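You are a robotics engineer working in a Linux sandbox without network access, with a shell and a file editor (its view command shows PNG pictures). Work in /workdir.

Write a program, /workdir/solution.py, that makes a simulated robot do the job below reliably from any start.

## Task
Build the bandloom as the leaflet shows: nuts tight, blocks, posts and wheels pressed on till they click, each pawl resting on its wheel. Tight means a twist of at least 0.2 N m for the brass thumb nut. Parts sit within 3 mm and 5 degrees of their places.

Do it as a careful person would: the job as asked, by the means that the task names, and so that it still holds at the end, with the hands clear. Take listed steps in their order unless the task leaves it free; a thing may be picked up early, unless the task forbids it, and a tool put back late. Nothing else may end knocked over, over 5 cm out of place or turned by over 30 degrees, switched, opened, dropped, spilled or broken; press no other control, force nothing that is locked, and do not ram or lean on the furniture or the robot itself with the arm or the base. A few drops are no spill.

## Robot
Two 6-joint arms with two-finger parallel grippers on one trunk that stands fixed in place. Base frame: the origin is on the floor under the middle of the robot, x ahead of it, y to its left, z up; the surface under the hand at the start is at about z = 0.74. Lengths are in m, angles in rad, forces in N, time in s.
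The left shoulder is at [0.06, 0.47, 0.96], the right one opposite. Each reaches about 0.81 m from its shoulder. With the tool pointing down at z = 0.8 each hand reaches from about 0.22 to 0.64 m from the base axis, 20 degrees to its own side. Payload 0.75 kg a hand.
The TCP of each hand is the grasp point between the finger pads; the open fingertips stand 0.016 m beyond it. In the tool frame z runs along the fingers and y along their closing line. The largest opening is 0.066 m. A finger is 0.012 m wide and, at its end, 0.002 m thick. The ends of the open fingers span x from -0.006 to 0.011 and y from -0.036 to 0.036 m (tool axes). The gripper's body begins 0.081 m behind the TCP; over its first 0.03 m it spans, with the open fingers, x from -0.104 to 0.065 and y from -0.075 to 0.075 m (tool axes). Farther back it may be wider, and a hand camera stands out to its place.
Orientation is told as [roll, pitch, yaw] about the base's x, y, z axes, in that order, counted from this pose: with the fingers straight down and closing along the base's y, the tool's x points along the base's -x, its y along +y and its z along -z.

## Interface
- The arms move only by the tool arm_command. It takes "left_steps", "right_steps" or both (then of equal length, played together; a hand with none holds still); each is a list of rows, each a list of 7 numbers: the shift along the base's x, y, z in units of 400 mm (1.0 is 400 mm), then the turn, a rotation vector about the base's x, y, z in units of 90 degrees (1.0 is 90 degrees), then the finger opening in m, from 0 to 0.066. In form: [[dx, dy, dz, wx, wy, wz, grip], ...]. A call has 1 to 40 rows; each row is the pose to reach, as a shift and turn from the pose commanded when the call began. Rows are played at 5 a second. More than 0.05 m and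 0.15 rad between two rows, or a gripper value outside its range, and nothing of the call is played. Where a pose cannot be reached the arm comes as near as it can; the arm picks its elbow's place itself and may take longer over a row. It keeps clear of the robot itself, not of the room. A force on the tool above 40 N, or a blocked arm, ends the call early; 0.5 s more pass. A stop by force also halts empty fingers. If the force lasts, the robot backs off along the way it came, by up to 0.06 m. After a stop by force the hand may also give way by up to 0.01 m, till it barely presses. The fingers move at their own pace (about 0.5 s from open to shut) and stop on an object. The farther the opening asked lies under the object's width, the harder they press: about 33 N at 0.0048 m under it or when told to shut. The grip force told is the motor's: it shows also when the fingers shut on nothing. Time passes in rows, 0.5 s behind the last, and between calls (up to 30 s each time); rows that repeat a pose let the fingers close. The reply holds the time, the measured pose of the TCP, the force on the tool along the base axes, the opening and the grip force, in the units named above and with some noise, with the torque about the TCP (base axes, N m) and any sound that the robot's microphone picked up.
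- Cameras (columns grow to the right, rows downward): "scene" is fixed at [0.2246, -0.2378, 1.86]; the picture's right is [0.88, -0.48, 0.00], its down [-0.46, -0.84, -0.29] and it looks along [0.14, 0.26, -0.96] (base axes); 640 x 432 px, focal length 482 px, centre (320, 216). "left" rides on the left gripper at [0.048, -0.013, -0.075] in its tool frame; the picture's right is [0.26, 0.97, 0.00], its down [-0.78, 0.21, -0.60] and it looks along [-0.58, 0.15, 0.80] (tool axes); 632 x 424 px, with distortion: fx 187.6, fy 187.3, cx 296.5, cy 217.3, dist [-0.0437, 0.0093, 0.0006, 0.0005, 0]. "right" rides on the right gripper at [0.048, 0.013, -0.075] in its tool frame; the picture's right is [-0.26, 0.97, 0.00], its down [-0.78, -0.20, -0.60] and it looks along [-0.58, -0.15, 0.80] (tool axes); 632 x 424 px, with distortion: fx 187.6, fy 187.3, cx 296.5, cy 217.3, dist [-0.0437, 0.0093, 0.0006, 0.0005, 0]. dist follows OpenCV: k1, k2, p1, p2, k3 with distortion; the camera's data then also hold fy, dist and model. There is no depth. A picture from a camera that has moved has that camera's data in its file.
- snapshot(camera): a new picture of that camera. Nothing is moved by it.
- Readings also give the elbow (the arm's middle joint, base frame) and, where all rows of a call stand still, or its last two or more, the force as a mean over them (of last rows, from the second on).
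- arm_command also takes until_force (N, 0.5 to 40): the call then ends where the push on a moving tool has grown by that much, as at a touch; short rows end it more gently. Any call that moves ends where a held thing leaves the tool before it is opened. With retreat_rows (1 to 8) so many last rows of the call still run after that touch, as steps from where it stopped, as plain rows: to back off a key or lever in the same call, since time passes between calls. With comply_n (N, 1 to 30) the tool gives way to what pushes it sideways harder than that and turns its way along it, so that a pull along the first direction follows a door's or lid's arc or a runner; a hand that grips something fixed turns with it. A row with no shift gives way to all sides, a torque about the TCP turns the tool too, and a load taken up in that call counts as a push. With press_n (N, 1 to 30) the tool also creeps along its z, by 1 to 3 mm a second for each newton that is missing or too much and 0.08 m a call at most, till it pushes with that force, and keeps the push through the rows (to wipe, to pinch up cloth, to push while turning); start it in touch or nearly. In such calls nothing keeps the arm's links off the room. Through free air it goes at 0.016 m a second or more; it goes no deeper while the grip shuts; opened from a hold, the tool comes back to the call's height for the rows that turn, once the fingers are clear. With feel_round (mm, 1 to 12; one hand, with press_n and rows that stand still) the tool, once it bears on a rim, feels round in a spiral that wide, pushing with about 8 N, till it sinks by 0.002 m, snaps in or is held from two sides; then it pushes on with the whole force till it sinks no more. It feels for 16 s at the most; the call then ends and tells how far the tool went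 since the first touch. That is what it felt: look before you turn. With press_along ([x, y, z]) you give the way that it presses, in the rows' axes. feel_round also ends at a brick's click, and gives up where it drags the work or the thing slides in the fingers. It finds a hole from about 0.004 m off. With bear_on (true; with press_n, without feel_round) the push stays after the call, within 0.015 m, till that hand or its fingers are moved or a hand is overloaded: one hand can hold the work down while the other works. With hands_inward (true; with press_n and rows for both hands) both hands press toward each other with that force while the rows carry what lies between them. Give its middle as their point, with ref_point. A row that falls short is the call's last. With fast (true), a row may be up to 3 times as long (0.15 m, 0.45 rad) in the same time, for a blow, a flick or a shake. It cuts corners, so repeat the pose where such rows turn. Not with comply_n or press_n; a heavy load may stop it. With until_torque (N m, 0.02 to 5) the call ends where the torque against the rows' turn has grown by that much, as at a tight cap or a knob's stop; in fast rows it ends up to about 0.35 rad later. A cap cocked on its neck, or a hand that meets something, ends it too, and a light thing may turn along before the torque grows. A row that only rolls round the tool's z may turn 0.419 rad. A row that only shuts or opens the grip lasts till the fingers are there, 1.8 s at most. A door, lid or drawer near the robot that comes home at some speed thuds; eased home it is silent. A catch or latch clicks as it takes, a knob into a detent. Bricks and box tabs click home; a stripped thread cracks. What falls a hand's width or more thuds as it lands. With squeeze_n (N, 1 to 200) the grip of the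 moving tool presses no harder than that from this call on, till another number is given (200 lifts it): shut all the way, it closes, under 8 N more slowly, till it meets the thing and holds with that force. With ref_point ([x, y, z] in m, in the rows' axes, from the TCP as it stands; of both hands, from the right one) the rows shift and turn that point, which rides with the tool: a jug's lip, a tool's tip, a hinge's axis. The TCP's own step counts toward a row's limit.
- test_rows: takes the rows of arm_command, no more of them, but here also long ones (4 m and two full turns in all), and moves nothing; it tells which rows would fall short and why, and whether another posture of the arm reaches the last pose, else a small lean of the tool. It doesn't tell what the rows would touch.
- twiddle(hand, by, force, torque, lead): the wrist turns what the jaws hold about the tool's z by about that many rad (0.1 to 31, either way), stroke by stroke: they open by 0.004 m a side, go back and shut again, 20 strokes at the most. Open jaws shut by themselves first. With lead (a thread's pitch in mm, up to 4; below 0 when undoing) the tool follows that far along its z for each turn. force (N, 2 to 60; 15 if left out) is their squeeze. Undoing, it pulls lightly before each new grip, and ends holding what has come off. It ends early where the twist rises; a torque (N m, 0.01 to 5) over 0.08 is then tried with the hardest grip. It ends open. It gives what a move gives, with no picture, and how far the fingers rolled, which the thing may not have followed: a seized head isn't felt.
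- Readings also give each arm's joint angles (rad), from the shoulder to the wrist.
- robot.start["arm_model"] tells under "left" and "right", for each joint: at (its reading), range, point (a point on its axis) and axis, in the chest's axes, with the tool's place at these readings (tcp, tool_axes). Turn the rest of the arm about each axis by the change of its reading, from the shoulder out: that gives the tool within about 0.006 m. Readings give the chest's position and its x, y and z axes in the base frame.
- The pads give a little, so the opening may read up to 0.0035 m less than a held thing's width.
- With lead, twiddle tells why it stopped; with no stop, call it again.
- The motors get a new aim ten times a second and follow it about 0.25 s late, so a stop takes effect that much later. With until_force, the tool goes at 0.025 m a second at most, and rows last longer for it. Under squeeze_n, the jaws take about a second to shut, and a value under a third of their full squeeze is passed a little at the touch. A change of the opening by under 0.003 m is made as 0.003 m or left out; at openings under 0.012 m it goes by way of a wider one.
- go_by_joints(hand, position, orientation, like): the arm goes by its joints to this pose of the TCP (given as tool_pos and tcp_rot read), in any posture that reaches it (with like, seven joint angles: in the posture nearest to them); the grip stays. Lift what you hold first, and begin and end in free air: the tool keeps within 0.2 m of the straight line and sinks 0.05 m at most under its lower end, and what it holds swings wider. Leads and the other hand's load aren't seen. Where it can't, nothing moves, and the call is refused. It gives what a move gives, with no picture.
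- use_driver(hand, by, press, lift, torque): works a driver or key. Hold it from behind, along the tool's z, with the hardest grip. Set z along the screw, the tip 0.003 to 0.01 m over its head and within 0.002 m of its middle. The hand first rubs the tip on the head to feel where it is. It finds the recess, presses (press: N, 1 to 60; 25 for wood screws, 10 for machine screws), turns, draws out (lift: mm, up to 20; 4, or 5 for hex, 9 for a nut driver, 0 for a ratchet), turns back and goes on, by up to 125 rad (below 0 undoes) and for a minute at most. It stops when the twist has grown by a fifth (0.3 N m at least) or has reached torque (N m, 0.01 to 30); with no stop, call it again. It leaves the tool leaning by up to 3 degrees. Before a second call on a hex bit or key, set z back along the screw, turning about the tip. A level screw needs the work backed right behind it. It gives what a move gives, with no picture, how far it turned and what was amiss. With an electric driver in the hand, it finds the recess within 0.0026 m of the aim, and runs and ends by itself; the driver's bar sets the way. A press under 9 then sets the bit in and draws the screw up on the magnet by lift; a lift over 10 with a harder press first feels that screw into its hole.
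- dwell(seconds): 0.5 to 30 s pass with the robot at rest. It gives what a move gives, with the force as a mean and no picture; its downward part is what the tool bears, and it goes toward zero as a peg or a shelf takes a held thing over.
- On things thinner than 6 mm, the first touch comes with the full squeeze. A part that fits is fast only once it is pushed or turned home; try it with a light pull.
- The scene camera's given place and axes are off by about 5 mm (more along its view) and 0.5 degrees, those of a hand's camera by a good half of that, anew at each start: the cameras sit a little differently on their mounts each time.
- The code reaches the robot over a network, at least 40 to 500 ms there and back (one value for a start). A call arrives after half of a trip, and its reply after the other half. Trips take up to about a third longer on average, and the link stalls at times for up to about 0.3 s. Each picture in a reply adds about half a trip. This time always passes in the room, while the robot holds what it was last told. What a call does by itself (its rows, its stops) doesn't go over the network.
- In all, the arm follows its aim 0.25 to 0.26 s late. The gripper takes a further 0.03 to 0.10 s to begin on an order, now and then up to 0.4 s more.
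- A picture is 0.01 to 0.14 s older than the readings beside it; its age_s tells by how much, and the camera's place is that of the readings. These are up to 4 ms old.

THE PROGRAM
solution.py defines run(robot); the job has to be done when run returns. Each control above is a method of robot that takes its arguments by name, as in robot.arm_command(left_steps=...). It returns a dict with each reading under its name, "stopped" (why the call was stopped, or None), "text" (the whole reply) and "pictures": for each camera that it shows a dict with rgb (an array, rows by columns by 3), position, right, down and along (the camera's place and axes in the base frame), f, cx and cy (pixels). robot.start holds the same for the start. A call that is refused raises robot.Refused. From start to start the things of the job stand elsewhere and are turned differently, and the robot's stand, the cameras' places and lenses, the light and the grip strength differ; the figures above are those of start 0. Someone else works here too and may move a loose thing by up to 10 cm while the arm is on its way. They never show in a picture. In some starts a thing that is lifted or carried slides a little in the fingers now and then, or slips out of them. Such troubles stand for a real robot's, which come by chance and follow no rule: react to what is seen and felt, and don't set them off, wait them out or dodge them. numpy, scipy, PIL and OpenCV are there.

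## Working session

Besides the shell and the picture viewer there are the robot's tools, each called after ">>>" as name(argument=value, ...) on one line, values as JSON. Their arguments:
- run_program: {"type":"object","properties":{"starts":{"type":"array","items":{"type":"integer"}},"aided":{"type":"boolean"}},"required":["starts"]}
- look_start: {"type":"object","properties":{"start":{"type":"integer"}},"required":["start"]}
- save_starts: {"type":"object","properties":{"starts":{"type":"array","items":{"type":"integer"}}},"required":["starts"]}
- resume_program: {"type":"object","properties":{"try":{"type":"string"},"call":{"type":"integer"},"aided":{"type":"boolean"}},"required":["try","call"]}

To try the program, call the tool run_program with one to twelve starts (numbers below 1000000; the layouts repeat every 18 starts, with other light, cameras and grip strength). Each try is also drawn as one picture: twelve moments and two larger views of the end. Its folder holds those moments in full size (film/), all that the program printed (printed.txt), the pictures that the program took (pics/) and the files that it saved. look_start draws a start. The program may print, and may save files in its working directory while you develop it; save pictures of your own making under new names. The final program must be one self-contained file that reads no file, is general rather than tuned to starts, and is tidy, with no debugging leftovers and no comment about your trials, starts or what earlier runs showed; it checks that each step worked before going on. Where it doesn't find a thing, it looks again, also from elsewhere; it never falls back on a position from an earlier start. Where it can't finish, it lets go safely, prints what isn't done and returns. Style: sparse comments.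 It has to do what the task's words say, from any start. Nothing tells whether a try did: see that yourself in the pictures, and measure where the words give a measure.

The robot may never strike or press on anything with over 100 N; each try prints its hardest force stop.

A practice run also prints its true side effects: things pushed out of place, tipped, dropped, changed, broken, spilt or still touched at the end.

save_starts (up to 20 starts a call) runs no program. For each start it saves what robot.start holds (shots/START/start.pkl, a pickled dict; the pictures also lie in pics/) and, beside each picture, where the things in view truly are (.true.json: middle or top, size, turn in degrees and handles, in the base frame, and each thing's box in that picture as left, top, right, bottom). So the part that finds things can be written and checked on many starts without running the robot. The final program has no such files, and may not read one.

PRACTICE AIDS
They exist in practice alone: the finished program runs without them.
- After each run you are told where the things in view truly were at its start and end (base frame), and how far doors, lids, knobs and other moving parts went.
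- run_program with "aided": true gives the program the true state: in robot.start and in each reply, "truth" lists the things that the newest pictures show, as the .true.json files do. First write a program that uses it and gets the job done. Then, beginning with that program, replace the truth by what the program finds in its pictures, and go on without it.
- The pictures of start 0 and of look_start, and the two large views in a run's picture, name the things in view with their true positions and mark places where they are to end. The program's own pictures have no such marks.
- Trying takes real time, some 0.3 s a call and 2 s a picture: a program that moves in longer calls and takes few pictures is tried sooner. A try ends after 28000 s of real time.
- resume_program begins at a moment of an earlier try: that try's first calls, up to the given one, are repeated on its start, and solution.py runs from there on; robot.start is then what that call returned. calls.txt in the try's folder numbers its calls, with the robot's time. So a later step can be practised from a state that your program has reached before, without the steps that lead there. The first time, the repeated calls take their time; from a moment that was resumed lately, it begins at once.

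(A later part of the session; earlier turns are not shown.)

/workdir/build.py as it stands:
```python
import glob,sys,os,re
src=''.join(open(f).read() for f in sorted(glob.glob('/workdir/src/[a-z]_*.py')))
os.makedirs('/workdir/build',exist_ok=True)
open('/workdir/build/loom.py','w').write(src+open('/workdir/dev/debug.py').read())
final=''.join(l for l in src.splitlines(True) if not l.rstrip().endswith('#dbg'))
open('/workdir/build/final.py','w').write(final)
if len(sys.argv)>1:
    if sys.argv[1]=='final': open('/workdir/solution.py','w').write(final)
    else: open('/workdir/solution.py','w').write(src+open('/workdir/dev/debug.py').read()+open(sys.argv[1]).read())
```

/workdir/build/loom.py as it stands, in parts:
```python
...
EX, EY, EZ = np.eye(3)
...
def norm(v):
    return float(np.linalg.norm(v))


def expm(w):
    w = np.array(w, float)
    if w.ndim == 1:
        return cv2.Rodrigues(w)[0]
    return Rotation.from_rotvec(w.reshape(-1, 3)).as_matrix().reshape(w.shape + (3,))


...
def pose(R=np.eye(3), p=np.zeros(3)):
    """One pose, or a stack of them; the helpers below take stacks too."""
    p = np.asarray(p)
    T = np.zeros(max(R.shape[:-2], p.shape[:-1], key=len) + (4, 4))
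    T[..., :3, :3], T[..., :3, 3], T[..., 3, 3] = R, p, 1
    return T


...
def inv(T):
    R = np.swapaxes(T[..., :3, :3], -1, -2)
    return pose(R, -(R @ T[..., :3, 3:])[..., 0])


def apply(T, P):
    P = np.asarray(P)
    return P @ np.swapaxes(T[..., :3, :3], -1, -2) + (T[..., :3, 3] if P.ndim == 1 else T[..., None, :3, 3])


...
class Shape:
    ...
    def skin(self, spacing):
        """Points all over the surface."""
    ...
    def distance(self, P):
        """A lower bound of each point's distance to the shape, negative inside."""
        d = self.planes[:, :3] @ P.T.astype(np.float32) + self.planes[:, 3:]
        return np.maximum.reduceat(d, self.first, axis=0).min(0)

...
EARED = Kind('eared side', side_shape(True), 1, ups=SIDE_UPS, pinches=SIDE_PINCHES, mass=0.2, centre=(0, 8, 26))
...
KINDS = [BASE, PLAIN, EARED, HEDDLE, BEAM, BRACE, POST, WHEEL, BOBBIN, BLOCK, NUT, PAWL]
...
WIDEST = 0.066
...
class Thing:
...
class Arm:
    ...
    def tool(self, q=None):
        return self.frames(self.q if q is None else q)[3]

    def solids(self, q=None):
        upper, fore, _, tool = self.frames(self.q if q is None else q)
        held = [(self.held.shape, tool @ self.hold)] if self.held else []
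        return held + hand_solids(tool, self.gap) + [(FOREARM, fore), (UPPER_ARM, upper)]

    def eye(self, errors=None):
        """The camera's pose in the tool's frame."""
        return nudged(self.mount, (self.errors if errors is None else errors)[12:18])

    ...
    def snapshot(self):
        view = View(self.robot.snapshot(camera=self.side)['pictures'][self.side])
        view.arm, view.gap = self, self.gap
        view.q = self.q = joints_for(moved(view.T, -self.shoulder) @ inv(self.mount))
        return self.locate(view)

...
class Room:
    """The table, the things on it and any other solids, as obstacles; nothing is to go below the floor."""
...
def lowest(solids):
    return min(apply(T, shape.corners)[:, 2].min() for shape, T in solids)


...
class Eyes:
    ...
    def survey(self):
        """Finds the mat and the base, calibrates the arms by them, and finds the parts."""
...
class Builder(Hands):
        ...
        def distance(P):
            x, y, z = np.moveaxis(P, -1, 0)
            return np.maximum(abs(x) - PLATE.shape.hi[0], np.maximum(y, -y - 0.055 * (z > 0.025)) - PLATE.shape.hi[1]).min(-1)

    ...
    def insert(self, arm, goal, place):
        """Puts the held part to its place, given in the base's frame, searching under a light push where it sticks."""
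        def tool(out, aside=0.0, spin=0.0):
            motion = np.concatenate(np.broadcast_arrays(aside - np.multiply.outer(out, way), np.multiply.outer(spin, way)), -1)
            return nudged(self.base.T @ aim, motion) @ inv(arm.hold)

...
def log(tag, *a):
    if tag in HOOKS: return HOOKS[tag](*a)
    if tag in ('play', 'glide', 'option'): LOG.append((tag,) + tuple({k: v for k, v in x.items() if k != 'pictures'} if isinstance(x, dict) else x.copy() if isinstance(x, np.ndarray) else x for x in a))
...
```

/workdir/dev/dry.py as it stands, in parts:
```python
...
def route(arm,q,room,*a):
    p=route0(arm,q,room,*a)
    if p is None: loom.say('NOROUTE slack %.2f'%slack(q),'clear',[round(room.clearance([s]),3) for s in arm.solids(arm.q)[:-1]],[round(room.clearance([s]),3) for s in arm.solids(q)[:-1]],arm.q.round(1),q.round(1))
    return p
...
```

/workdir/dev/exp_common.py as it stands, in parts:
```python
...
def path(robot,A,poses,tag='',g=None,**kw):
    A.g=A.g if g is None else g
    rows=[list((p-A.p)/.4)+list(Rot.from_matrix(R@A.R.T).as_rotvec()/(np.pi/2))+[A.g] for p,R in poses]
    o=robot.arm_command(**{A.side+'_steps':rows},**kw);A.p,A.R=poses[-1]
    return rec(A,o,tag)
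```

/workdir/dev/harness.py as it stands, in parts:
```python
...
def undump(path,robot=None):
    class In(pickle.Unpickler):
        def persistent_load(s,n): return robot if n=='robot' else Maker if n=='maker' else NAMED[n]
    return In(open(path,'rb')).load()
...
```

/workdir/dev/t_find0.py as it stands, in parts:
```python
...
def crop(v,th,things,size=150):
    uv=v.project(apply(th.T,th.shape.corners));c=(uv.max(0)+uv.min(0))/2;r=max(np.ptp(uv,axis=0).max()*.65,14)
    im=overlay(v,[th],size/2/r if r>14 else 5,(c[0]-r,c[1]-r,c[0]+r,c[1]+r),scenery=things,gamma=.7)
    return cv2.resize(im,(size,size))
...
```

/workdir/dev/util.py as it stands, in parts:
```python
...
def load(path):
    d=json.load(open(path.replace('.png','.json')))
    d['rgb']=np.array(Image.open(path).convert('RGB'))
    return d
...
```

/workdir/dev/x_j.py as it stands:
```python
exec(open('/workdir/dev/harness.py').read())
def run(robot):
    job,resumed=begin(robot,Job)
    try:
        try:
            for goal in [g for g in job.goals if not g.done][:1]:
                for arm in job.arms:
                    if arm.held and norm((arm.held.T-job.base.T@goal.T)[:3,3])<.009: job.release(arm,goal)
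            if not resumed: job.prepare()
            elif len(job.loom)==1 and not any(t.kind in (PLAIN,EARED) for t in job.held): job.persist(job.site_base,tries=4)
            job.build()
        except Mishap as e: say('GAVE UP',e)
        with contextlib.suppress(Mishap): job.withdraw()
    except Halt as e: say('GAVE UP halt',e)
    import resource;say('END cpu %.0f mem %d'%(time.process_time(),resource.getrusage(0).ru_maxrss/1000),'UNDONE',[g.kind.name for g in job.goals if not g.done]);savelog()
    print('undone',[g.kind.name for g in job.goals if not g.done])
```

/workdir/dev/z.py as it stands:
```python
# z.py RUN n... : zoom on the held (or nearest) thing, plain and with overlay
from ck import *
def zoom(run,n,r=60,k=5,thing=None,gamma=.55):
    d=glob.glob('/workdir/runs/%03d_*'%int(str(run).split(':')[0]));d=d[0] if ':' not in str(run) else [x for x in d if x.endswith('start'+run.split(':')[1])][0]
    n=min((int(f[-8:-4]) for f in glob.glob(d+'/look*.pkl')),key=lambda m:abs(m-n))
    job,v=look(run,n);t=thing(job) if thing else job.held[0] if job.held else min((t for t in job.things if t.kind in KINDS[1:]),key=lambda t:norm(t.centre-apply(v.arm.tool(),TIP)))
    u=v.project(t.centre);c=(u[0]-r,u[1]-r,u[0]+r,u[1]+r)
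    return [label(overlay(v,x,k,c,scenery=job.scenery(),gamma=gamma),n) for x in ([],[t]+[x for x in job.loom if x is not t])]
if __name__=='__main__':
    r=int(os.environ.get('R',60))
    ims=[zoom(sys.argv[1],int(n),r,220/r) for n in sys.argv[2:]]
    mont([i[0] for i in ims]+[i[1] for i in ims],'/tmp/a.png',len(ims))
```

View /tmp/a.png

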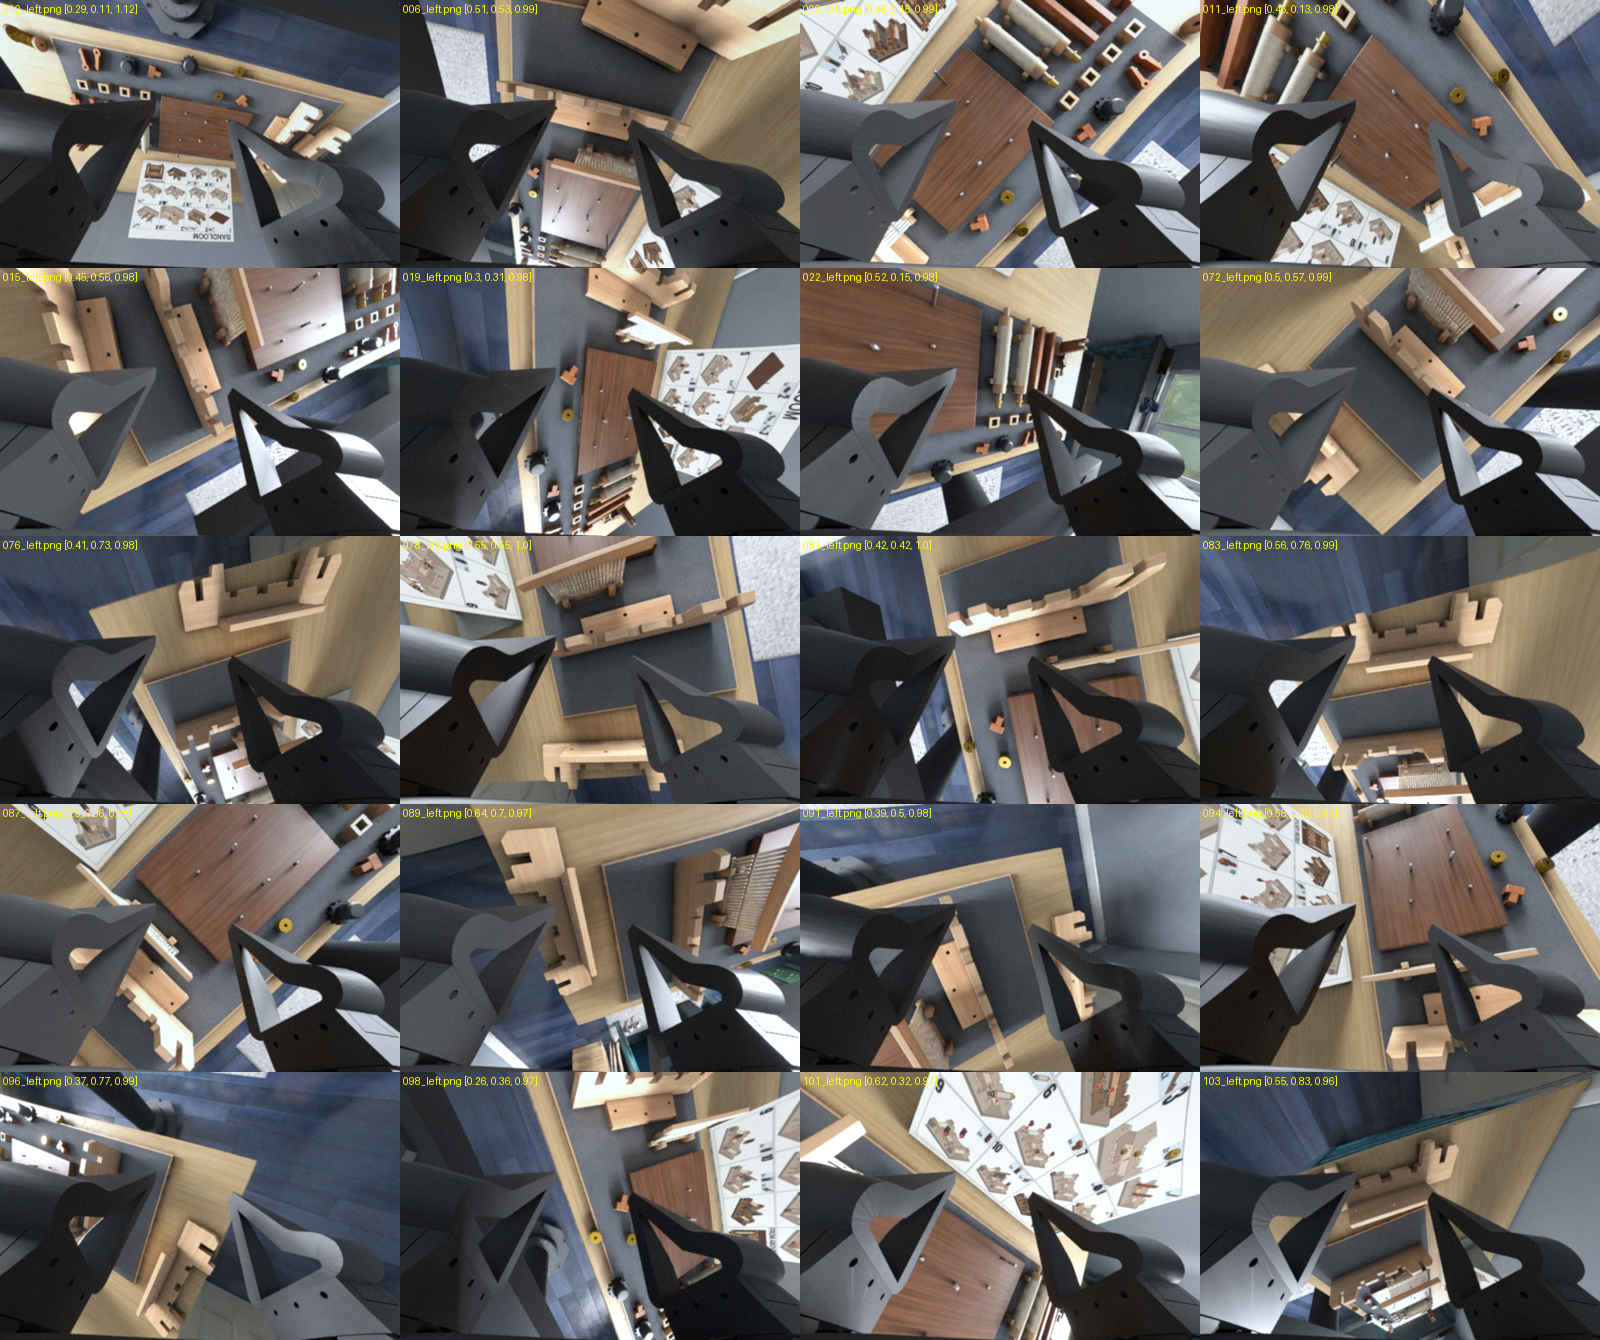

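```bash
cd /workdir; python - <<'EOF'
from PIL import Image, ImageDraw
import glob,json,numpy as np,cv2
r='runs/050_start70/'
fs=[f for f in sorted(glob.glob(r+'pics/*.png')) if len(f.split('/')[-1].split('_')[0])==3 and 5<int(f.split('/')[-1][:3])<76]
W=Image.new('RGB',(1500,900));k=0
for f in fs:
    j=json.load(open(f[:-3]+'json'))
    R=np.array([j['right'],j['down'],j['along']]);X=R@(np.array([.55,.68,.79])-j['position'])
    if X[2]<=0.02: continue
    fx=j.get('fx',j.get('f'));x=X[:2]/X[2];r2=x@x
    if r2>5: continue
    d=j.get('dist',[0,0]);uv=x*(1+d[0]*r2+d[1]*r2*r2)*fx+(j['cx'],j['cy'])
    if not(-20<uv[0]<650 and -20<uv[1]<440): continue
    h=int(max(30,.2*fx/np.linalg.norm(X)*(1+r2)**.5))
    im=Image.open(f).crop((uv[0]-h,uv[1]-h,uv[0]+h,uv[1]+h)).resize((300,300),Image.BICUBIC)
    ImageDraw.Draw(im).text((3,3),f.split('/')[-1],fill='red');W.paste(im,(300*(k%5),300*(k//5)));k+=1
W.save('/tmp/a.png');print(k)
EOF
cd dev; cat > /tmp/t.py <<'EOF'
import sys;sys.path.insert(0,'/workdir/dev')
from dry import *
import pickle
L=pickle.load(open('/workdir/runs/050_start70/log.pkl','rb'))
for e in L:
    if e[0]=='play' and e[1]=='left' and e[-1]['clock']<290: r=e[-1];print(r['clock'],r['left_tool_pos'],r['left_tcp_rot'],r['left_contact_force'],r['stopped'])
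EOF
python /tmp/t.py
```

```text
7
9.1 [0.5044, 0.4981, 0.9025] [-0.213, 0.213, -1.588] [1.6, 0.8, 0.3] None
18.2 [0.4837, 0.144, 0.9001] [-0.178, 0.583, 2.04] [3.3, -1.6, -0.9] None
23.1 [0.4713, 0.152, 0.8982] [-0.082, 0.29, 0.515] [2.8, -2.1, 0.3] None
28.6 [0.4316, 0.5332, 0.8981] [0.176, 0.572, 2.672] [-0.9, -0.5, -1.3] None
37.7 [0.3477, 0.292, 0.9074] [0.452, 0.41, -1.472] [0.4, -1.1, 2.4] None
38.9 [0.3479, 0.2916, 0.9072] [0.45, 0.41, -1.475] [1.6, -1.6, -0.6] None
44.0 [0.5027, 0.1028, 0.9073] [0.45, 0.412, -3.046] [-2.8, 2.6, -1.4] None
49.5 [0.1794, 0.2289, 0.9999] [0.0, 0.0, -1.1] [-0.4, -0.2, -0.5] None
172.3 [0.4932, 0.5613, 0.902] [-0.113, 0.602, 2.129] [-0.4, -0.3, -1.0] None
181.3 [0.4153, 0.7016, 0.8992] [0.087, 0.258, -2.0] [1.0, 0.1, 1.4] None
182.4 [0.4146, 0.701, 0.8981] [0.087, 0.253, -2.0] [1.2, 0.3, -0.8] None
190.2 [0.5553, 0.5423, 0.9086] [-0.297, 0.557, 1.025] [0.9, 0.7, -0.9] None
198.1 [0.411, 0.418, 0.9064] [-0.321, 0.525, -2.094] [0.0, -0.6, -0.6] None
201.9 [0.5498, 0.7319, 0.9019] [-0.145, 0.244, -2.026] [7.4, 3.7, 0.5] None
208.3 [0.1811, 0.2334, 0.9993] [-0.009, 0.033, -1.03] [-0.5, -1.1, -0.3] None
245.6 [0.4908, 0.3551, 0.8881] [-0.096, 0.586, 2.145] [0.9, 0.1, -0.4] None
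249.5 [0.6044, 0.6951, 0.887] [0.133, 0.274, 2.714] [5.0, 2.8, 0.0] None
257.0 [0.3962, 0.5229, 0.8908] [0.204, 0.588, -0.377] [-1.6, 0.6, -0.2] None
262.7 [0.5924, 0.3622, 0.9006] [-0.464, 0.763, 0.925] [-0.2, 0.4, -0.5] None
267.0 [0.3753, 0.7434, 0.9023] [-0.455, 0.45, -0.028] [1.6, 1.0, 0.1] None
273.1 [0.2857, 0.35, 0.8883] [0.197, 0.58, -1.946] [0.8, -1.8, -0.4] None
276.9 [0.6514, 0.2857, 0.8921] [0.534, 0.662, -2.33] [-2.3, 1.8, -0.6] None
282.7 [0.5605, 0.7798, 0.8909] [0.267, 0.091, -2.0] [-4.2, -3.0, -1.8] None
289.6 [0.1789, 0.2356, 0.9994] [-0.007, 0.028, -1.026] [0.9, -0.2, -0.3] None
```

View /tmp/a.png

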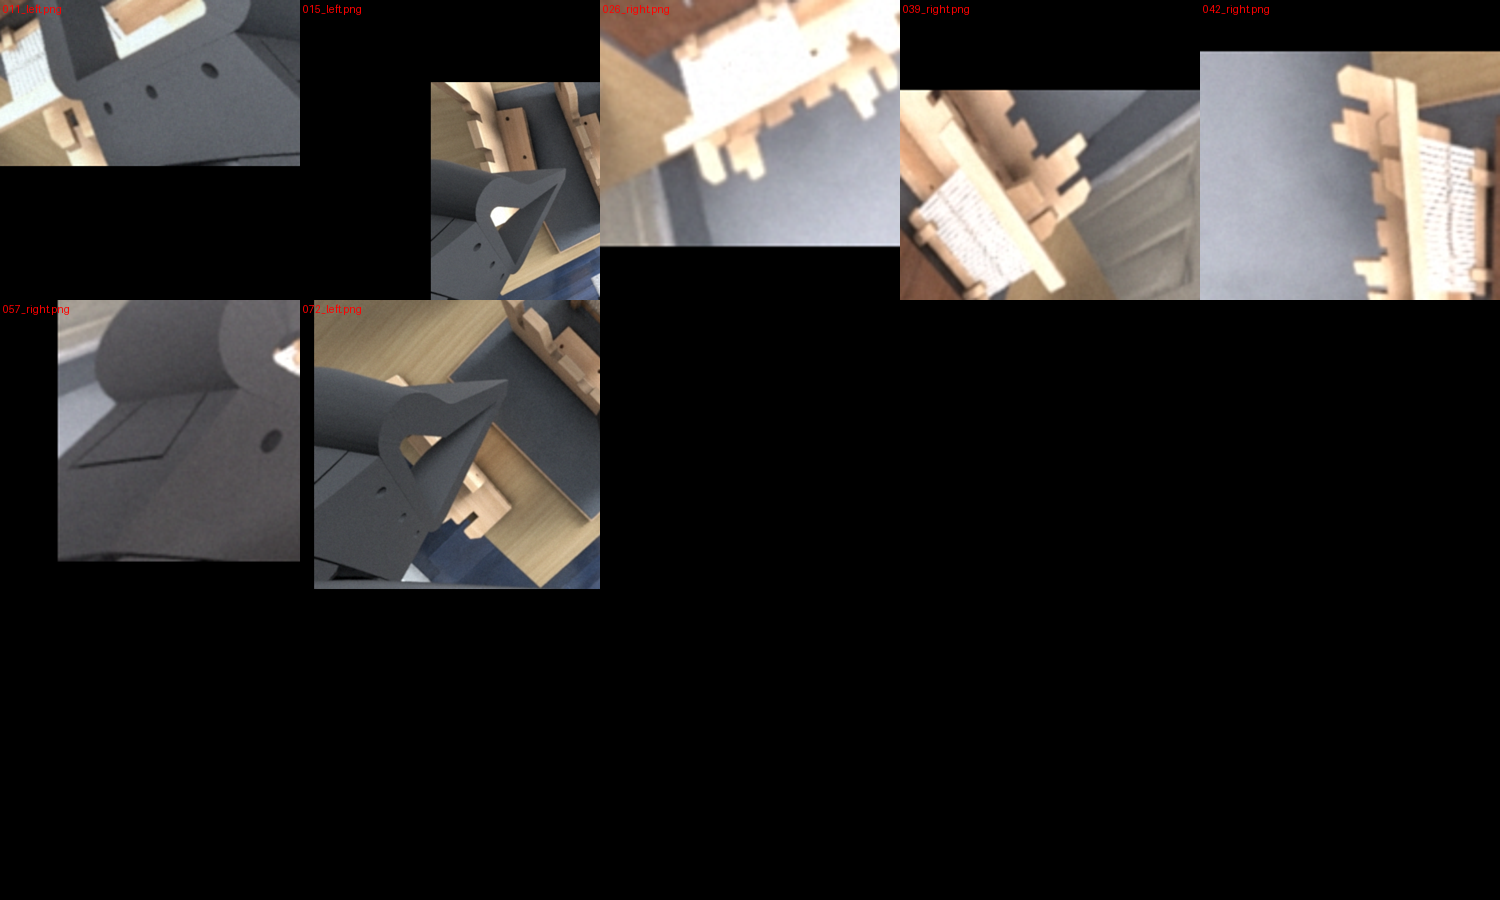

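```bash
cd /workdir; cat > solution.py <<'EOF'
def run(robot):
    robot.snapshot(camera='scene')
EOF
```

```text
(no output)
```

>>> resume_program(try="050_start70", call=11)

```text
start 70: the program ran to its end; ended at 29 s after 1 calls; force stops 0; side effects: none; picture: runs/051_start70/film.png
truly, at the start (base frame, m): band loom base middle [0.525, 0.2, 0.779], turned -90.0 degrees; eared loom side middle [0.537, 0.643, 0.794], turned 167.0 degrees; plain loom side middle [0.49, 0.475, 0.786], turned -180.0 degrees; notched brace middle [0.555, -0.118, 0.76], turned 0.0 degrees; round warp beam middle [0.554, -0.001, 0.771], turned -90.0 degrees; notched brace middle [0.555, -0.164, 0.76], turned 0.0 degrees; round warp beam middle [0.554, -0.063, 0.771], turned -90.0 degrees; orange pawl middle [0.353, -0.162, 0.755], turned -180.0 degrees; orange pawl middle [0.347, -0.126, 0.755], turned -10.0 degrees; white rigid heddle middle [0.55, 0.397, 0.794], turned -90.0 degrees; yellow weft bobbin middle [0.334, -0.287, 0.755], turned 169.0 degrees; brass thumb nut middle [0.379, 0.217, 0.756], turned 111.0 degrees; brass thumb nut middle [0.306, 0.252, 0.749], turned 34.0 degrees; black ratchet wheel middle [0.316, 0.114, 0.763], turned -118.0 degrees; black ratchet wheel middle [0.348, -0.044, 0.763], turned 72.0 degrees; bearing block middle [0.382, 0.3, 0.756], turned -32.0 degrees
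truly, at the end (base frame, m): band loom base middle [0.525, 0.2, 0.779], turned -90.0 degrees; eared loom side middle [0.537, 0.643, 0.794], turned 167.0 degrees; plain loom side middle [0.49, 0.475, 0.786], turned -180.0 degrees; notched brace middle [0.555, -0.118, 0.76], turned 0.0 degrees; round warp beam middle [0.554, -0.001, 0.771], turned -90.0 degrees; notched brace middle [0.555, -0.164, 0.76], turned 0.0 degrees; round warp beam middle [0.554, -0.063, 0.771], turned -90.0 degrees; orange pawl middle [0.353, -0.162, 0.755], turned -180.0 degrees; orange pawl middle [0.347, -0.126, 0.755], turned -10.0 degrees; white rigid heddle middle [0.55, 0.397, 0.794], turned -90.0 degrees; yellow weft bobbin middle [0.334, -0.287, 0.755], turned 169.0 degrees; brass thumb nut middle [0.379, 0.217, 0.756], turned 111.0 degrees; brass thumb nut middle [0.306, 0.252, 0.749], turned 34.0 degrees; black ratchet wheel middle [0.316, 0.114, 0.763], turned -118.0 degrees; black ratchet wheel middle [0.348, -0.044, 0.763], turned 72.0 degrees; bearing block middle [0.382, 0.3, 0.756], turned -32.0 degrees
```

>>> resume_program(try="050_start70", call=17)

```text
start 70: the program ran to its end; ended at 50 s after 1 calls; force stops 0; side effects: none; picture: runs/052_start70/film.png
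truly, at the start (base frame, m): band loom base middle [0.525, 0.2, 0.779], turned -90.0 degrees; eared loom side middle [0.537, 0.643, 0.794], turned 167.0 degrees; plain loom side middle [0.49, 0.475, 0.786], turned -180.0 degrees; notched brace middle [0.555, -0.118, 0.76], turned 0.0 degrees; round warp beam middle [0.554, -0.001, 0.771], turned -90.0 degrees; notched brace middle [0.555, -0.164, 0.76], turned 0.0 degrees; round warp beam middle [0.554, -0.063, 0.771], turned -90.0 degrees; orange pawl middle [0.353, -0.162, 0.755], turned -180.0 degrees; orange pawl middle [0.347, -0.126, 0.755], turned -10.0 degrees; white rigid heddle middle [0.55, 0.397, 0.794], turned -90.0 degrees; yellow weft bobbin middle [0.334, -0.287, 0.755], turned 169.0 degrees; brass thumb nut middle [0.379, 0.217, 0.756], turned 111.0 degrees; brass thumb nut middle [0.306, 0.252, 0.749], turned 34.0 degrees; black ratchet wheel middle [0.316, 0.114, 0.763], turned -118.0 degrees; black ratchet wheel middle [0.348, -0.044, 0.763], turned 72.0 degrees; bearing block middle [0.382, 0.3, 0.756], turned -32.0 degrees
truly, at the end (base frame, m): band loom base middle [0.525, 0.2, 0.779], turned -90.0 degrees; eared loom side middle [0.537, 0.643, 0.794], turned 167.0 degrees; plain loom side middle [0.49, 0.475, 0.786], turned -180.0 degrees; notched brace middle [0.555, -0.118, 0.76], turned 0.0 degrees; round warp beam middle [0.554, -0.001, 0.771], turned -90.0 degrees; notched brace middle [0.555, -0.164, 0.76], turned 0.0 degrees; round warp beam middle [0.554, -0.063, 0.771], turned -90.0 degrees; orange pawl middle [0.353, -0.162, 0.755], turned -180.0 degrees; orange pawl middle [0.347, -0.126, 0.755], turned -10.0 degrees; white rigid heddle middle [0.55, 0.397, 0.794],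 turned -90.0 degrees; yellow weft bobbin middle [0.334, -0.287, 0.755], turned 169.0 degrees; brass thumb nut middle [0.379, 0.217, 0.756], turned 111.0 degrees; brass thumb nut middle [0.306, 0.252, 0.749], turned 34.0 degrees; black ratchet wheel middle [0.316, 0.114, 0.763], turned -118.0 degrees; black ratchet wheel middle [0.348, -0.044, 0.763], turned 72.0 degrees; bearing block middle [0.382, 0.3, 0.756], turned -32.0 degrees
```

>>> resume_program(try="050_start70", call=50)

```text
start 70: the program ran to its end; ended at 165 s after 1 calls; force stops 0; side effects: none; picture: runs/053_start70/film.png
truly, at the start (base frame, m): band loom base middle [0.525, 0.2, 0.779], turned -90.0 degrees; eared loom side middle [0.537, 0.643, 0.794], turned 167.0 degrees; plain loom side middle [0.49, 0.475, 0.786], turned -180.0 degrees; notched brace middle [0.555, -0.118, 0.76], turned 0.0 degrees; round warp beam middle [0.554, -0.001, 0.771], turned -90.0 degrees; notched brace middle [0.555, -0.164, 0.76], turned 0.0 degrees; round warp beam middle [0.554, -0.063, 0.771], turned -90.0 degrees; orange pawl middle [0.353, -0.162, 0.755], turned -180.0 degrees; orange pawl middle [0.347, -0.126, 0.755], turned -10.0 degrees; white rigid heddle middle [0.55, 0.397, 0.794], turned -90.0 degrees; yellow weft bobbin middle [0.334, -0.287, 0.755], turned 169.0 degrees; brass thumb nut middle [0.379, 0.217, 0.756], turned 111.0 degrees; brass thumb nut middle [0.306, 0.252, 0.749], turned 34.0 degrees; black ratchet wheel middle [0.316, 0.114, 0.763], turned -118.0 degrees; black ratchet wheel middle [0.348, -0.044, 0.763], turned 72.0 degrees; bearing block middle [0.382, 0.3, 0.756], turned -32.0 degrees
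truly, at the end (base frame, m): band loom base middle [0.525, 0.2, 0.779], turned -90.0 degrees; eared loom side middle [0.537, 0.643, 0.794], turned 167.0 degrees; plain loom side middle [0.49, 0.475, 0.786], turned -180.0 degrees; notched brace middle [0.555, -0.118, 0.76], turned 0.0 degrees; round warp beam middle [0.554, -0.001, 0.771], turned -90.0 degrees; notched brace middle [0.555, -0.164, 0.76], turned 0.0 degrees; round warp beam middle [0.554, -0.063, 0.771], turned -90.0 degrees; orange pawl middle [0.353, -0.162, 0.755], turned -180.0 degrees; orange pawl middle [0.347, -0.126, 0.755], turned -10.0 degrees; white rigid heddle middle [0.55, 0.397, 0.794], turned -90.0 degrees; yellow weft bobbin middle [0.334, -0.287, 0.755], turned 169.0 degrees; brass thumb nut middle [0.379, 0.217, 0.756], turned 111.0 degrees; brass thumb nut middle [0.306, 0.252, 0.749], turned 34.0 degrees; black ratchet wheel middle [0.316, 0.114, 0.763], turned -118.0 degrees; black ratchet wheel middle [0.348, -0.044, 0.763], turned 72.0 degrees; bearing block middle [0.382, 0.3, 0.756], turned -32.0 degrees
```

```bash
cd /workdir; python build.py dev/x_j.py; cd dev; cat > /tmp/t.py <<'EOF'
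import sys;sys.path.insert(0,'/workdir/dev')
from dry import *
import pickle
L=pickle.load(open('/workdir/runs/050_start70/log.pkl','rb'))
job,views=loom.undump('/workdir/runs/050_start70/survey.pkl')
arm=job.arms[0]
P=[e for e in L if e[0]=='play' and e[1]=='left']
i=next(i for i,e in enumerate(P) if abs(e[-1]['clock']-172.3)<.1)
q0,q1=P[i-1][3],P[i][3];print(q0,q1)
side=Thing(EARED,pose(expm(np.radians(167)*EZ),(0,0,0)))
side.T[:3,3]=np.array([.537,.643,.794])-side.T[:3,:3]@EARED.shape.middle
print('top',apply(side.T,EARED.shape.corners)[:,2].max(), EARED.shape.lo,EARED.shape.hi)
arm.q=q0;arm.gap=WIDEST;arm.bias=np.eye(4)
things=[t for t in job.things if t.kind not in KINDS[1:]]
path=route(arm,q1,Room(things,(),0.86));print(len(path))
r=Room([job.things[0]],[side.solid]);a=q0
for b in path:
    for s in np.linspace(0,1,12):
        q=a+s*(b-a);print(arm.tool(q)[:3,3],'lowest %.3f'%lowest(arm.solids(q)[:-1]),'to side %.3f'%min(sh.distance(apply(inv(T)@side.T,EARED.shape.skin(.005))).min() for sh,T in arm.solids(q)))
    a=b
EOF
python /tmp/t.py; cd ..; grep -h "^\[[0-9]*\] lost" runs/04[5-7]*/trace.txt runs/050*/trace.txt | awk '{print $3}' | sort | uniq -c
```

```text
[-1.1107 -0.2746  2.0644 -0.0004  1.353  -0.0103] [ 0.4591  0.2938  1.8565 -0.7481  0.9417 -1.2654]
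top 0.83835 [-0.148 -0.025 -0.   ] [0.148  0.057  0.0887]
1
[0.1795 0.2238 1.0008] lowest 0.984 to side 0.312
[0.2108 0.2244 0.9922] lowest 0.973 to side 0.345
[0.2448 0.2295 0.9837] lowest 0.963 to side 0.334
[0.2806 0.2399 0.9753] lowest 0.953 to side 0.308
[0.3176 0.2565 0.9668] lowest 0.943 to side 0.276
[0.3545 0.2799 0.9582] lowest 0.933 to side 0.237
[0.3901 0.3104 0.9495] lowest 0.924 to side 0.177
[0.423  0.3483 0.9405] lowest 0.915 to side 0.151
[0.4515 0.3933 0.9311] lowest 0.906 to side 0.114
[0.4741 0.4451 0.9213] lowest 0.898 to side 0.106
[0.4893 0.5028 0.911 ] lowest 0.889 to side 0.067
[0.4955 0.5651 0.9   ] lowest 0.881 to side 0.063
      5 beam
     68 block
     16 bobbin
      4 brace
      4 eared
     11 heddle
     28 nut
     35 pawl
      2 plain
     41 post
      9 wheel
```

```bash
cd /workdir; grep -n "placed wheel" runs/050_start77/trace.txt; awk '/placed wheel/{c++} c>=2' runs/050_start77/trace.txt | grep -v "orient\|  loom\|  tap\|  hover" | cut -c1-190 | head -120
```

```text
627:[1052] == checkpoint 1052 placed wheel cpu 144
665:[1099] == checkpoint 1099 placed wheel cpu 152
[1099] == checkpoint 1099 placed wheel cpu 152
[1101] plan pawl 4.6 ['R17', 'L12']
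[1103]   seen 0.8 -0.4 -0.0 -41.7 -6.6 9.6 fit 0.76
[1105]   seen 0.0 0.1 -0.2 44.8 -9.2 -5.3 fit 0.71
[1109]   close right pawl miss -0.1 -0.6 0.3 2.1 0.7 -2.2 gap 16.0 17.2 33.5
[1111]   hold -0.5 0.5 0.6 -10.7 -2.7 -6.9 fit 0.68
[1111] == checkpoint 1110 holding pawl cpu 154
[1111] plan pawl 4.1 ['R16', 'L12']
[1113]   hold -0.1 0.2 -0.2 -7.4 -19.4 -10.3 fit 0.67
[1115]   across fit 0.70
[1120]   close left pawl miss 0.1 0.7 0.6 -2.8 0.6 2.5 gap 11.1 12.0 32.8
[1124]   hold -0.7 -0.2 -1.2 24.0 -14.9 -3.6 fit 0.68
[1124] == checkpoint 1123 holding pawl cpu 155
[1124] plan pawl 2.0 ['L11']
[1126]   hold 0.3 0.2 -1.1 -16.2 -3.9 -8.5 fit 0.71
[1126]   watch 65 12.8 ('-6 -264 58', 'lean 1.09')
[1131]   hold 0.8 -0.2 -1.3 -5.8 6.5 0.7 fit 0.76 0.72 0.68
[1141]   hold 0.3 -0.0 -0.4 -0.7 0.6 -1.0 fit 0.76 0.72 0.69
[1141]   in 0.9 -0.6 -0.1 -8.8 0.8 -3.7
[1141] == checkpoint 1139 inserted pawl cpu 158
[1154]   sight 4 0.78
[1154]   placed 0.2 -1.0 -0.3 9.5 118.7 -10.2 pawl
[1154]   approach left 0.19 [ 0.2121 -0.2121  0.    ] -134 -119 72
[1174]   sight 4 0.74
[1174]   placed -0.0 -1.0 -0.4 2.9 43.6 2.6 pawl
[1174] == checkpoint 1174 placed pawl cpu 166
[1175]   mat slid 1.4 0.4 -0.0 0.1 -0.0 -2.3
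[1175] plan pawl 2.6 ['R8']
[1177]   seen -0.2 -0.3 0.2 15.8 27.8 9.9 fit 0.66
[1179]   seen -0.3 0.1 -0.2 -9.6 34.0 4.6 fit 0.59
[1183]   close right pawl miss -0.3 0.6 -0.6 0.2 -0.6 3.3 gap 7.7 8.4 32.7
[1185]   hold -0.7 -0.4 -0.0 66.8 6.0 -17.6 fit 0.69
[1185] == checkpoint 1184 holding pawl cpu 167
[1185] plan pawl 1.2 ['R8']
[1187]   hold 0.3 0.1 -1.2 9.2 14.5 5.4 fit 0.63
[1187]   watch 1425 42.2 ('36 -26 108', 'lean 0.27')
[1192]   hold 0.3 0.4 -0.4 -31.8 3.5 -21.5 fit 0.66 0.61 0.66
[1201]   hold 0.1 -0.1 0.2 4.3 2.8 -3.4 fit 0.67 0.61 0.68
[1201]   spiral 0.4 -12.6 -0.2 -5.2 -0.7 -1.2 [-0.6  3.2 -3.1]
[1206]   hold -0.1 -0.0 -0.1 0.4 2.5 7.8 fit 0.65 0.59 0.66
[1206]   in -0.2 -1.5 -0.3 -1.9 5.5 1.5
[1206] == checkpoint 1204 inserted pawl cpu 170
[1208]   >> arm_command  heard: thud
[1208] MISHAP the pawl fell off
[1212] lost pawl [0.3205 0.0115 0.8448]
[1223]   near 0.00 -0.12 12 0 4 791 -86 -23
[1223] refind pawl 0.02 []
[1245]   near 0.00 -0.10 12 0 6 547 -53 -39
[1245] refind pawl 0.11 []
[1280] search [('pawl', array([ 0.5121, -0.0975,  0.7601]), np.float64(-0.26))]
[1290]   near 0.52 0.52 1 -1 -1 -69 -81 -11
[1290] refind pawl 0.02 [(array([ 0.5129, -0.0981,  0.7594]), np.float64(0.52), 1.0)]
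[1290] plan pawl 8.0 ['R12', 'L50']
[1292]   seen -0.1 -0.8 0.1 9.9 -16.1 13.5 fit 0.60
[1294]   seen -0.5 -0.6 1.2 66.8 -6.2 9.6 fit 0.47
[1297]   close right pawl miss -0.4 0.4 -0.4 -1.1 1.4 -2.5 gap 10.0 12.0 32.9
[1299]   hold 1.2 1.2 3.0 33.2 -218.8 -22.8 fit 0.58
[1299] == checkpoint 1298 holding pawl cpu 215
[1299] plan pawl 5.0 ['R10', 'L50']
[1300]   >> arm_command stopped in row 4 (right hand): the held thing left the tool; the commanded pose is now the measured one 
[1300] MISHAP the pawl slipped out
[1304]   mat slid -13.2 -4.7 -0.0 0.1 -0.0 -25.0
[1304] lost post [ 0.6316 -0.358   0.7537]
[1315]   near 0.62 0.62 -11 -6 1 44 -116 263
[1315] refind post 0.02 [(array([ 0.62  , -0.3723,  0.7515]), np.float64(0.5), np.float64(0.12)), (array([ 0.62  , -0.3704,  0.7516]), np.float64(0.62), 1.0)]
[1315] lost pawl [ 0.471  -0.0942  0.7574]
[1326]   near 0.45 0.38 20 -6 -4 14 -185 363
[1326] refind pawl 0.02 []
[1346]   near 0.44 0.40 20 -7 -4 -27 -217 369
[1346] refind pawl 0.11 []
[1382] search [('pawl', array([ 0.4937, -0.1025,  0.7536]), np.float64(-0.29))]
[1392]   near 0.48 0.41 2 1 -0 134 -172 -24
[1392] refind pawl 0.02 []
[1392] search []
[1425] search []
[1425] MISHAP no pawl is to be found
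[1461] search []
[1461] MISHAP no pawl is to be found
[1497] search []
[1497] MISHAP no pawl is to be found
[1531] search []
[1531] MISHAP no pawl is to be found
[1569] search [('pawl', array([ 0.4956, -0.1029,  0.7559]), np.float64(-0.24))]
[1579]   near 0.49 0.47 -1 -0 4 24 166 -0
[1579] refind pawl 0.02 [(array([ 0.4946, -0.1031,  0.7593]), np.float64(0.49), 1.0)]
[1579] plan pawl 4.5 ['R12']
[1581]   seen 0.5 -0.3 -0.8 -14.9 -12.6 -19.4 fit 0.50
[1583]   seen 0.0 -0.4 0.3 -13.4 -22.4 -29.7 fit 0.37
[1587]   close right pawl miss -0.4 0.0 0.6 0.7 2.2 -1.2 gap 10.0 12.0 33.5
[1589]   hold -3.3 -0.5 1.2 9.1 -19.4 20.3 fit 0.44
[1589] == checkpoint 1588 holding pawl cpu 350
[1589] plan pawl 2.4 ['R10']
[1590]   >> arm_command stopped in row 5 (right hand): the held thing left the tool; the commanded pose is now the measured one 
[1590] MISHAP the pawl slipped out
[1594]   mat slid -12.0 -5.4 -0.1 0.1 -0.0 -15.2
[1594] lost heddle [0.537  0.2806 0.8002]
[1605]   near 0.71 0.71 -5 -3 1 10 -7 -11
[1605] refind heddle 0.02 [(array([0.5327, 0.2799, 0.8008]), np.float64(0.68), np.float64(0.41)), (array([0.5322, 0.2782, 0.8014]), np.float64(0.71), 1.0)]
[1605] lost bobbin [ 0.3149 -0.1225  0.7756]
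[1615]   near 0.60 0.60 1 1 1 -19 2 20
[1615] refind bobbin 0.02 [(array([ 0.3157, -0.1218,  0.7761]), np.float64(0.59), np.float64(0.12)), (array([ 0.316 , -0.1216,  0.7766]), np.float64(0.6), 1.0)]
[1615] lost post [ 0.4239 -0.3106  0.7563]
[1626]   near 0.69 0.68 -0 -1 -2 3 36 -21
[1626] refind post 0.02 [(array([ 0.4199, -0.3102,  0.7554]), np.float64(0.54), np.float64(0.05)), (array([ 0.4234, -0.3107,  0.7547]), np.float64(0.69), 1.0)]
[1626] lost post [ 0.62   -0.3704  0.7516]
[1637]   near 0.46 0.39 2 -1 7 -44 -11 308
[1637] refind post 0.02 []
[1651]   near 0.53 0.53 3 -0 1 -45 8 308
[1651] refind post 0.11 [(array([ 0.6233, -0.3783,  0.7575]), np.float64(0.45), np.float64(-0.07)), (array([ 0.6241, -0.3776,  0.7529]), np.float64(0.53), 1.0)]
[1651] lost pawl [ 0.448  -0.0888  0.7578]
[1661]   near 0.24 0.22 18 -8 -2 -1246 -10 318
[1661] refind pawl 0.02 []
[1680]   near 0.38 0.22 21 -16 -9 -159 -200 239
[1680] refind pawl 0.11 []
[1715] search []
[1754] search []
[1754] MISHAP no pawl is to be found
[1755]   mat slid -8.8 -1.1 0.0 0.0 -0.1 -29.0
[1755] lost bobbin [ 0.3015 -0.1183  0.7766]
[1766]   near 0.73 0.73 -1 -0 -1 8 -8 52
```

View /workdir/runs/050_start77/film.png

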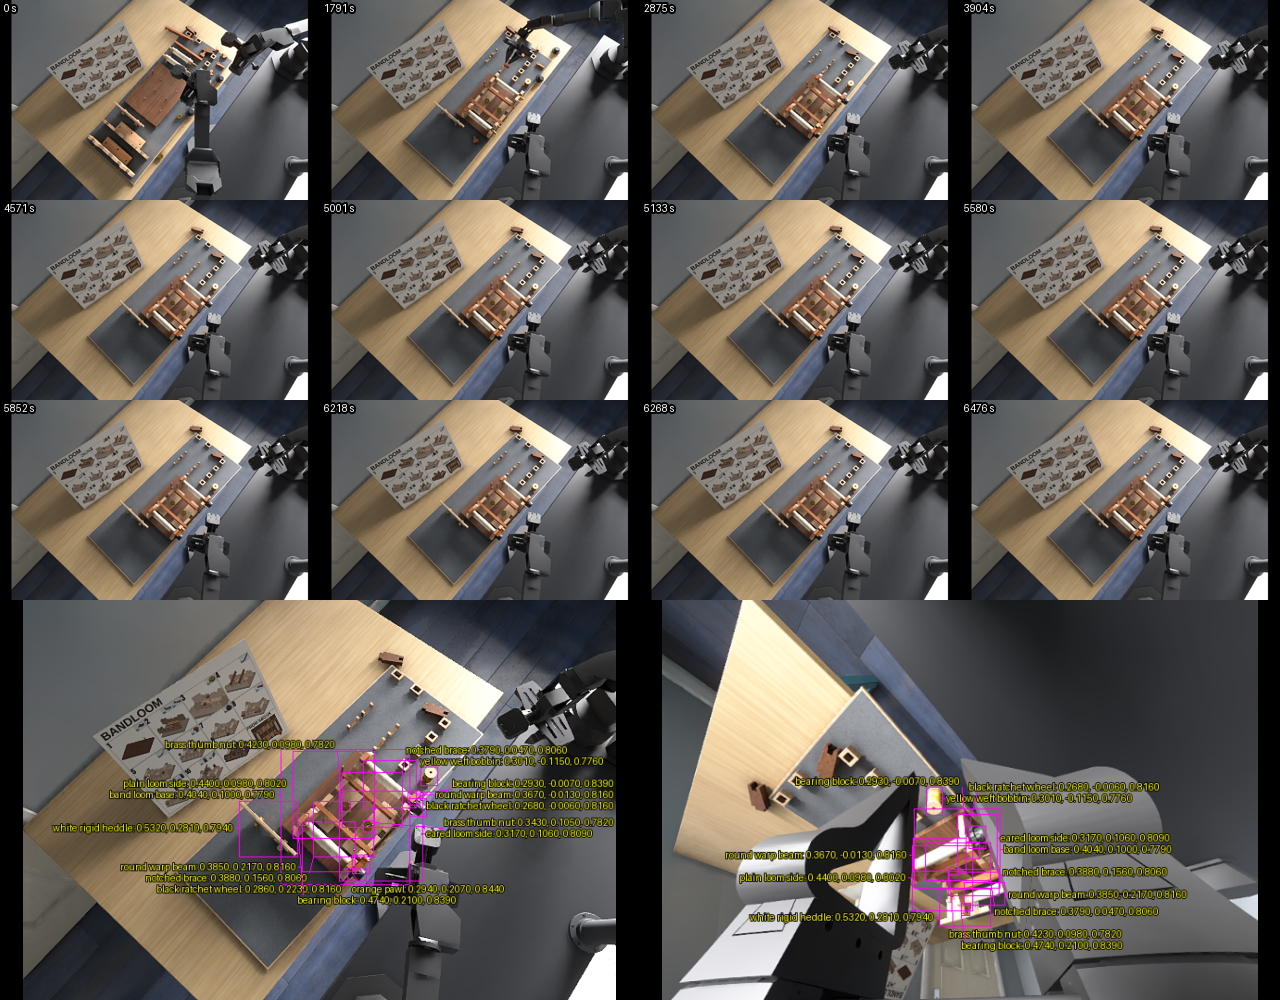

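```bash
cd /workdir/dev; cat zz.py | head -30; sed -n '/^\[1185\]/,/^\[1212\]/p' ../runs/050_start77/trace.txt | cut -c1-200; R=0.05 W=420 python zz.py 50:77:1187 50:77:1192 50:77:1201 50:77:1206
```

```text
# zz.py RUN:start:n ... : zoom around the tool tip, plain and overlaid
from z import *
r=int(os.environ.get('R',70));ims=[]
for a in sys.argv[1:]:
    run,s,n=a.split(':');ims.append(zoom(run+':'+s,int(n),r,int(os.environ.get('W',300))/2/r,gamma=.75))
mont([i[0] for i in ims]+[i[1] for i in ims],'/tmp/a.png',len(ims))
[1185]   loom 0 0.00
[1185]   hold -0.7 -0.4 -0.0 66.8 6.0 -17.6 fit 0.69
[1185] == checkpoint 1184 holding pawl cpu 167
[1185] plan pawl 1.2 ['R8']
[1187]   orient 0.62 0.62 42 0.2 1.1 3.7 -3.4 8.6 2.7
[1187]   loom 456 0.61
[1187]   hold 0.3 0.1 -1.2 9.2 14.5 5.4 fit 0.63
[1187]   watch 1425 42.2 ('36 -26 108', 'lean 0.27')
[1189]   orient 0.69 0.69 80 2.6 -0.4 2.6 -2.0 7.8 -5.0
[1192]   loom 1248 0.66
[1192]   hold 0.3 0.4 -0.4 -31.8 3.5 -21.5 fit 0.66 0.61 0.66
[1196]   hover 1.4 -18.3 -0.7 1.1 -2.1 -1.1
[1197]   tap -1.0 -15.4 -0.3 -4.0 0.3 4.6 [-0.8 -1.6  0.1]
[1198]   tap -1.5 -15.3 -0.2 -3.2 -0.2 4.9 [-4.  -2.   1.9]
[1201]   loom 1163 0.67
[1201]   hold 0.1 -0.1 0.2 4.3 2.8 -3.4 fit 0.67 0.61 0.68
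[1201]   spiral 0.4 -12.6 -0.2 -5.2 -0.7 -1.2 [-0.6  3.2 -3.1]
[1202]   tap -0.5 -9.5 0.0 -0.8 4.3 -0.7 [0.5 1.8 0. ]
[1203]   tap -0.3 -4.8 0.6 1.5 5.1 0.5 [ 0.5  0.8 -0.1]
[1204]   tap 0.0 -0.8 -0.3 2.5 -1.5 4.9 [ 0.  -1.  -0.3]
[1206]   loom 1152 0.67
[1206]   hold -0.1 -0.0 -0.1 0.4 2.5 7.8 fit 0.65 0.59 0.66
[1206]   in -0.2 -1.5 -0.3 -1.9 5.5 1.5
[1206] == checkpoint 1204 inserted pawl cpu 170
[1208]   >> arm_command  heard: thud
[1208] MISHAP the pawl fell off
[1212]   loom fit 0.76 0.76 -2.1 1.1 0.0 -0.2 0.0 2.2Traceback (most recent call last):
  File "/workdir/dev/zz.py", line 3, in <module>
    r=int(os.environ.get('R',70));ims=[]
ValueError: invalid literal for int() with base 10: '0.05'
```

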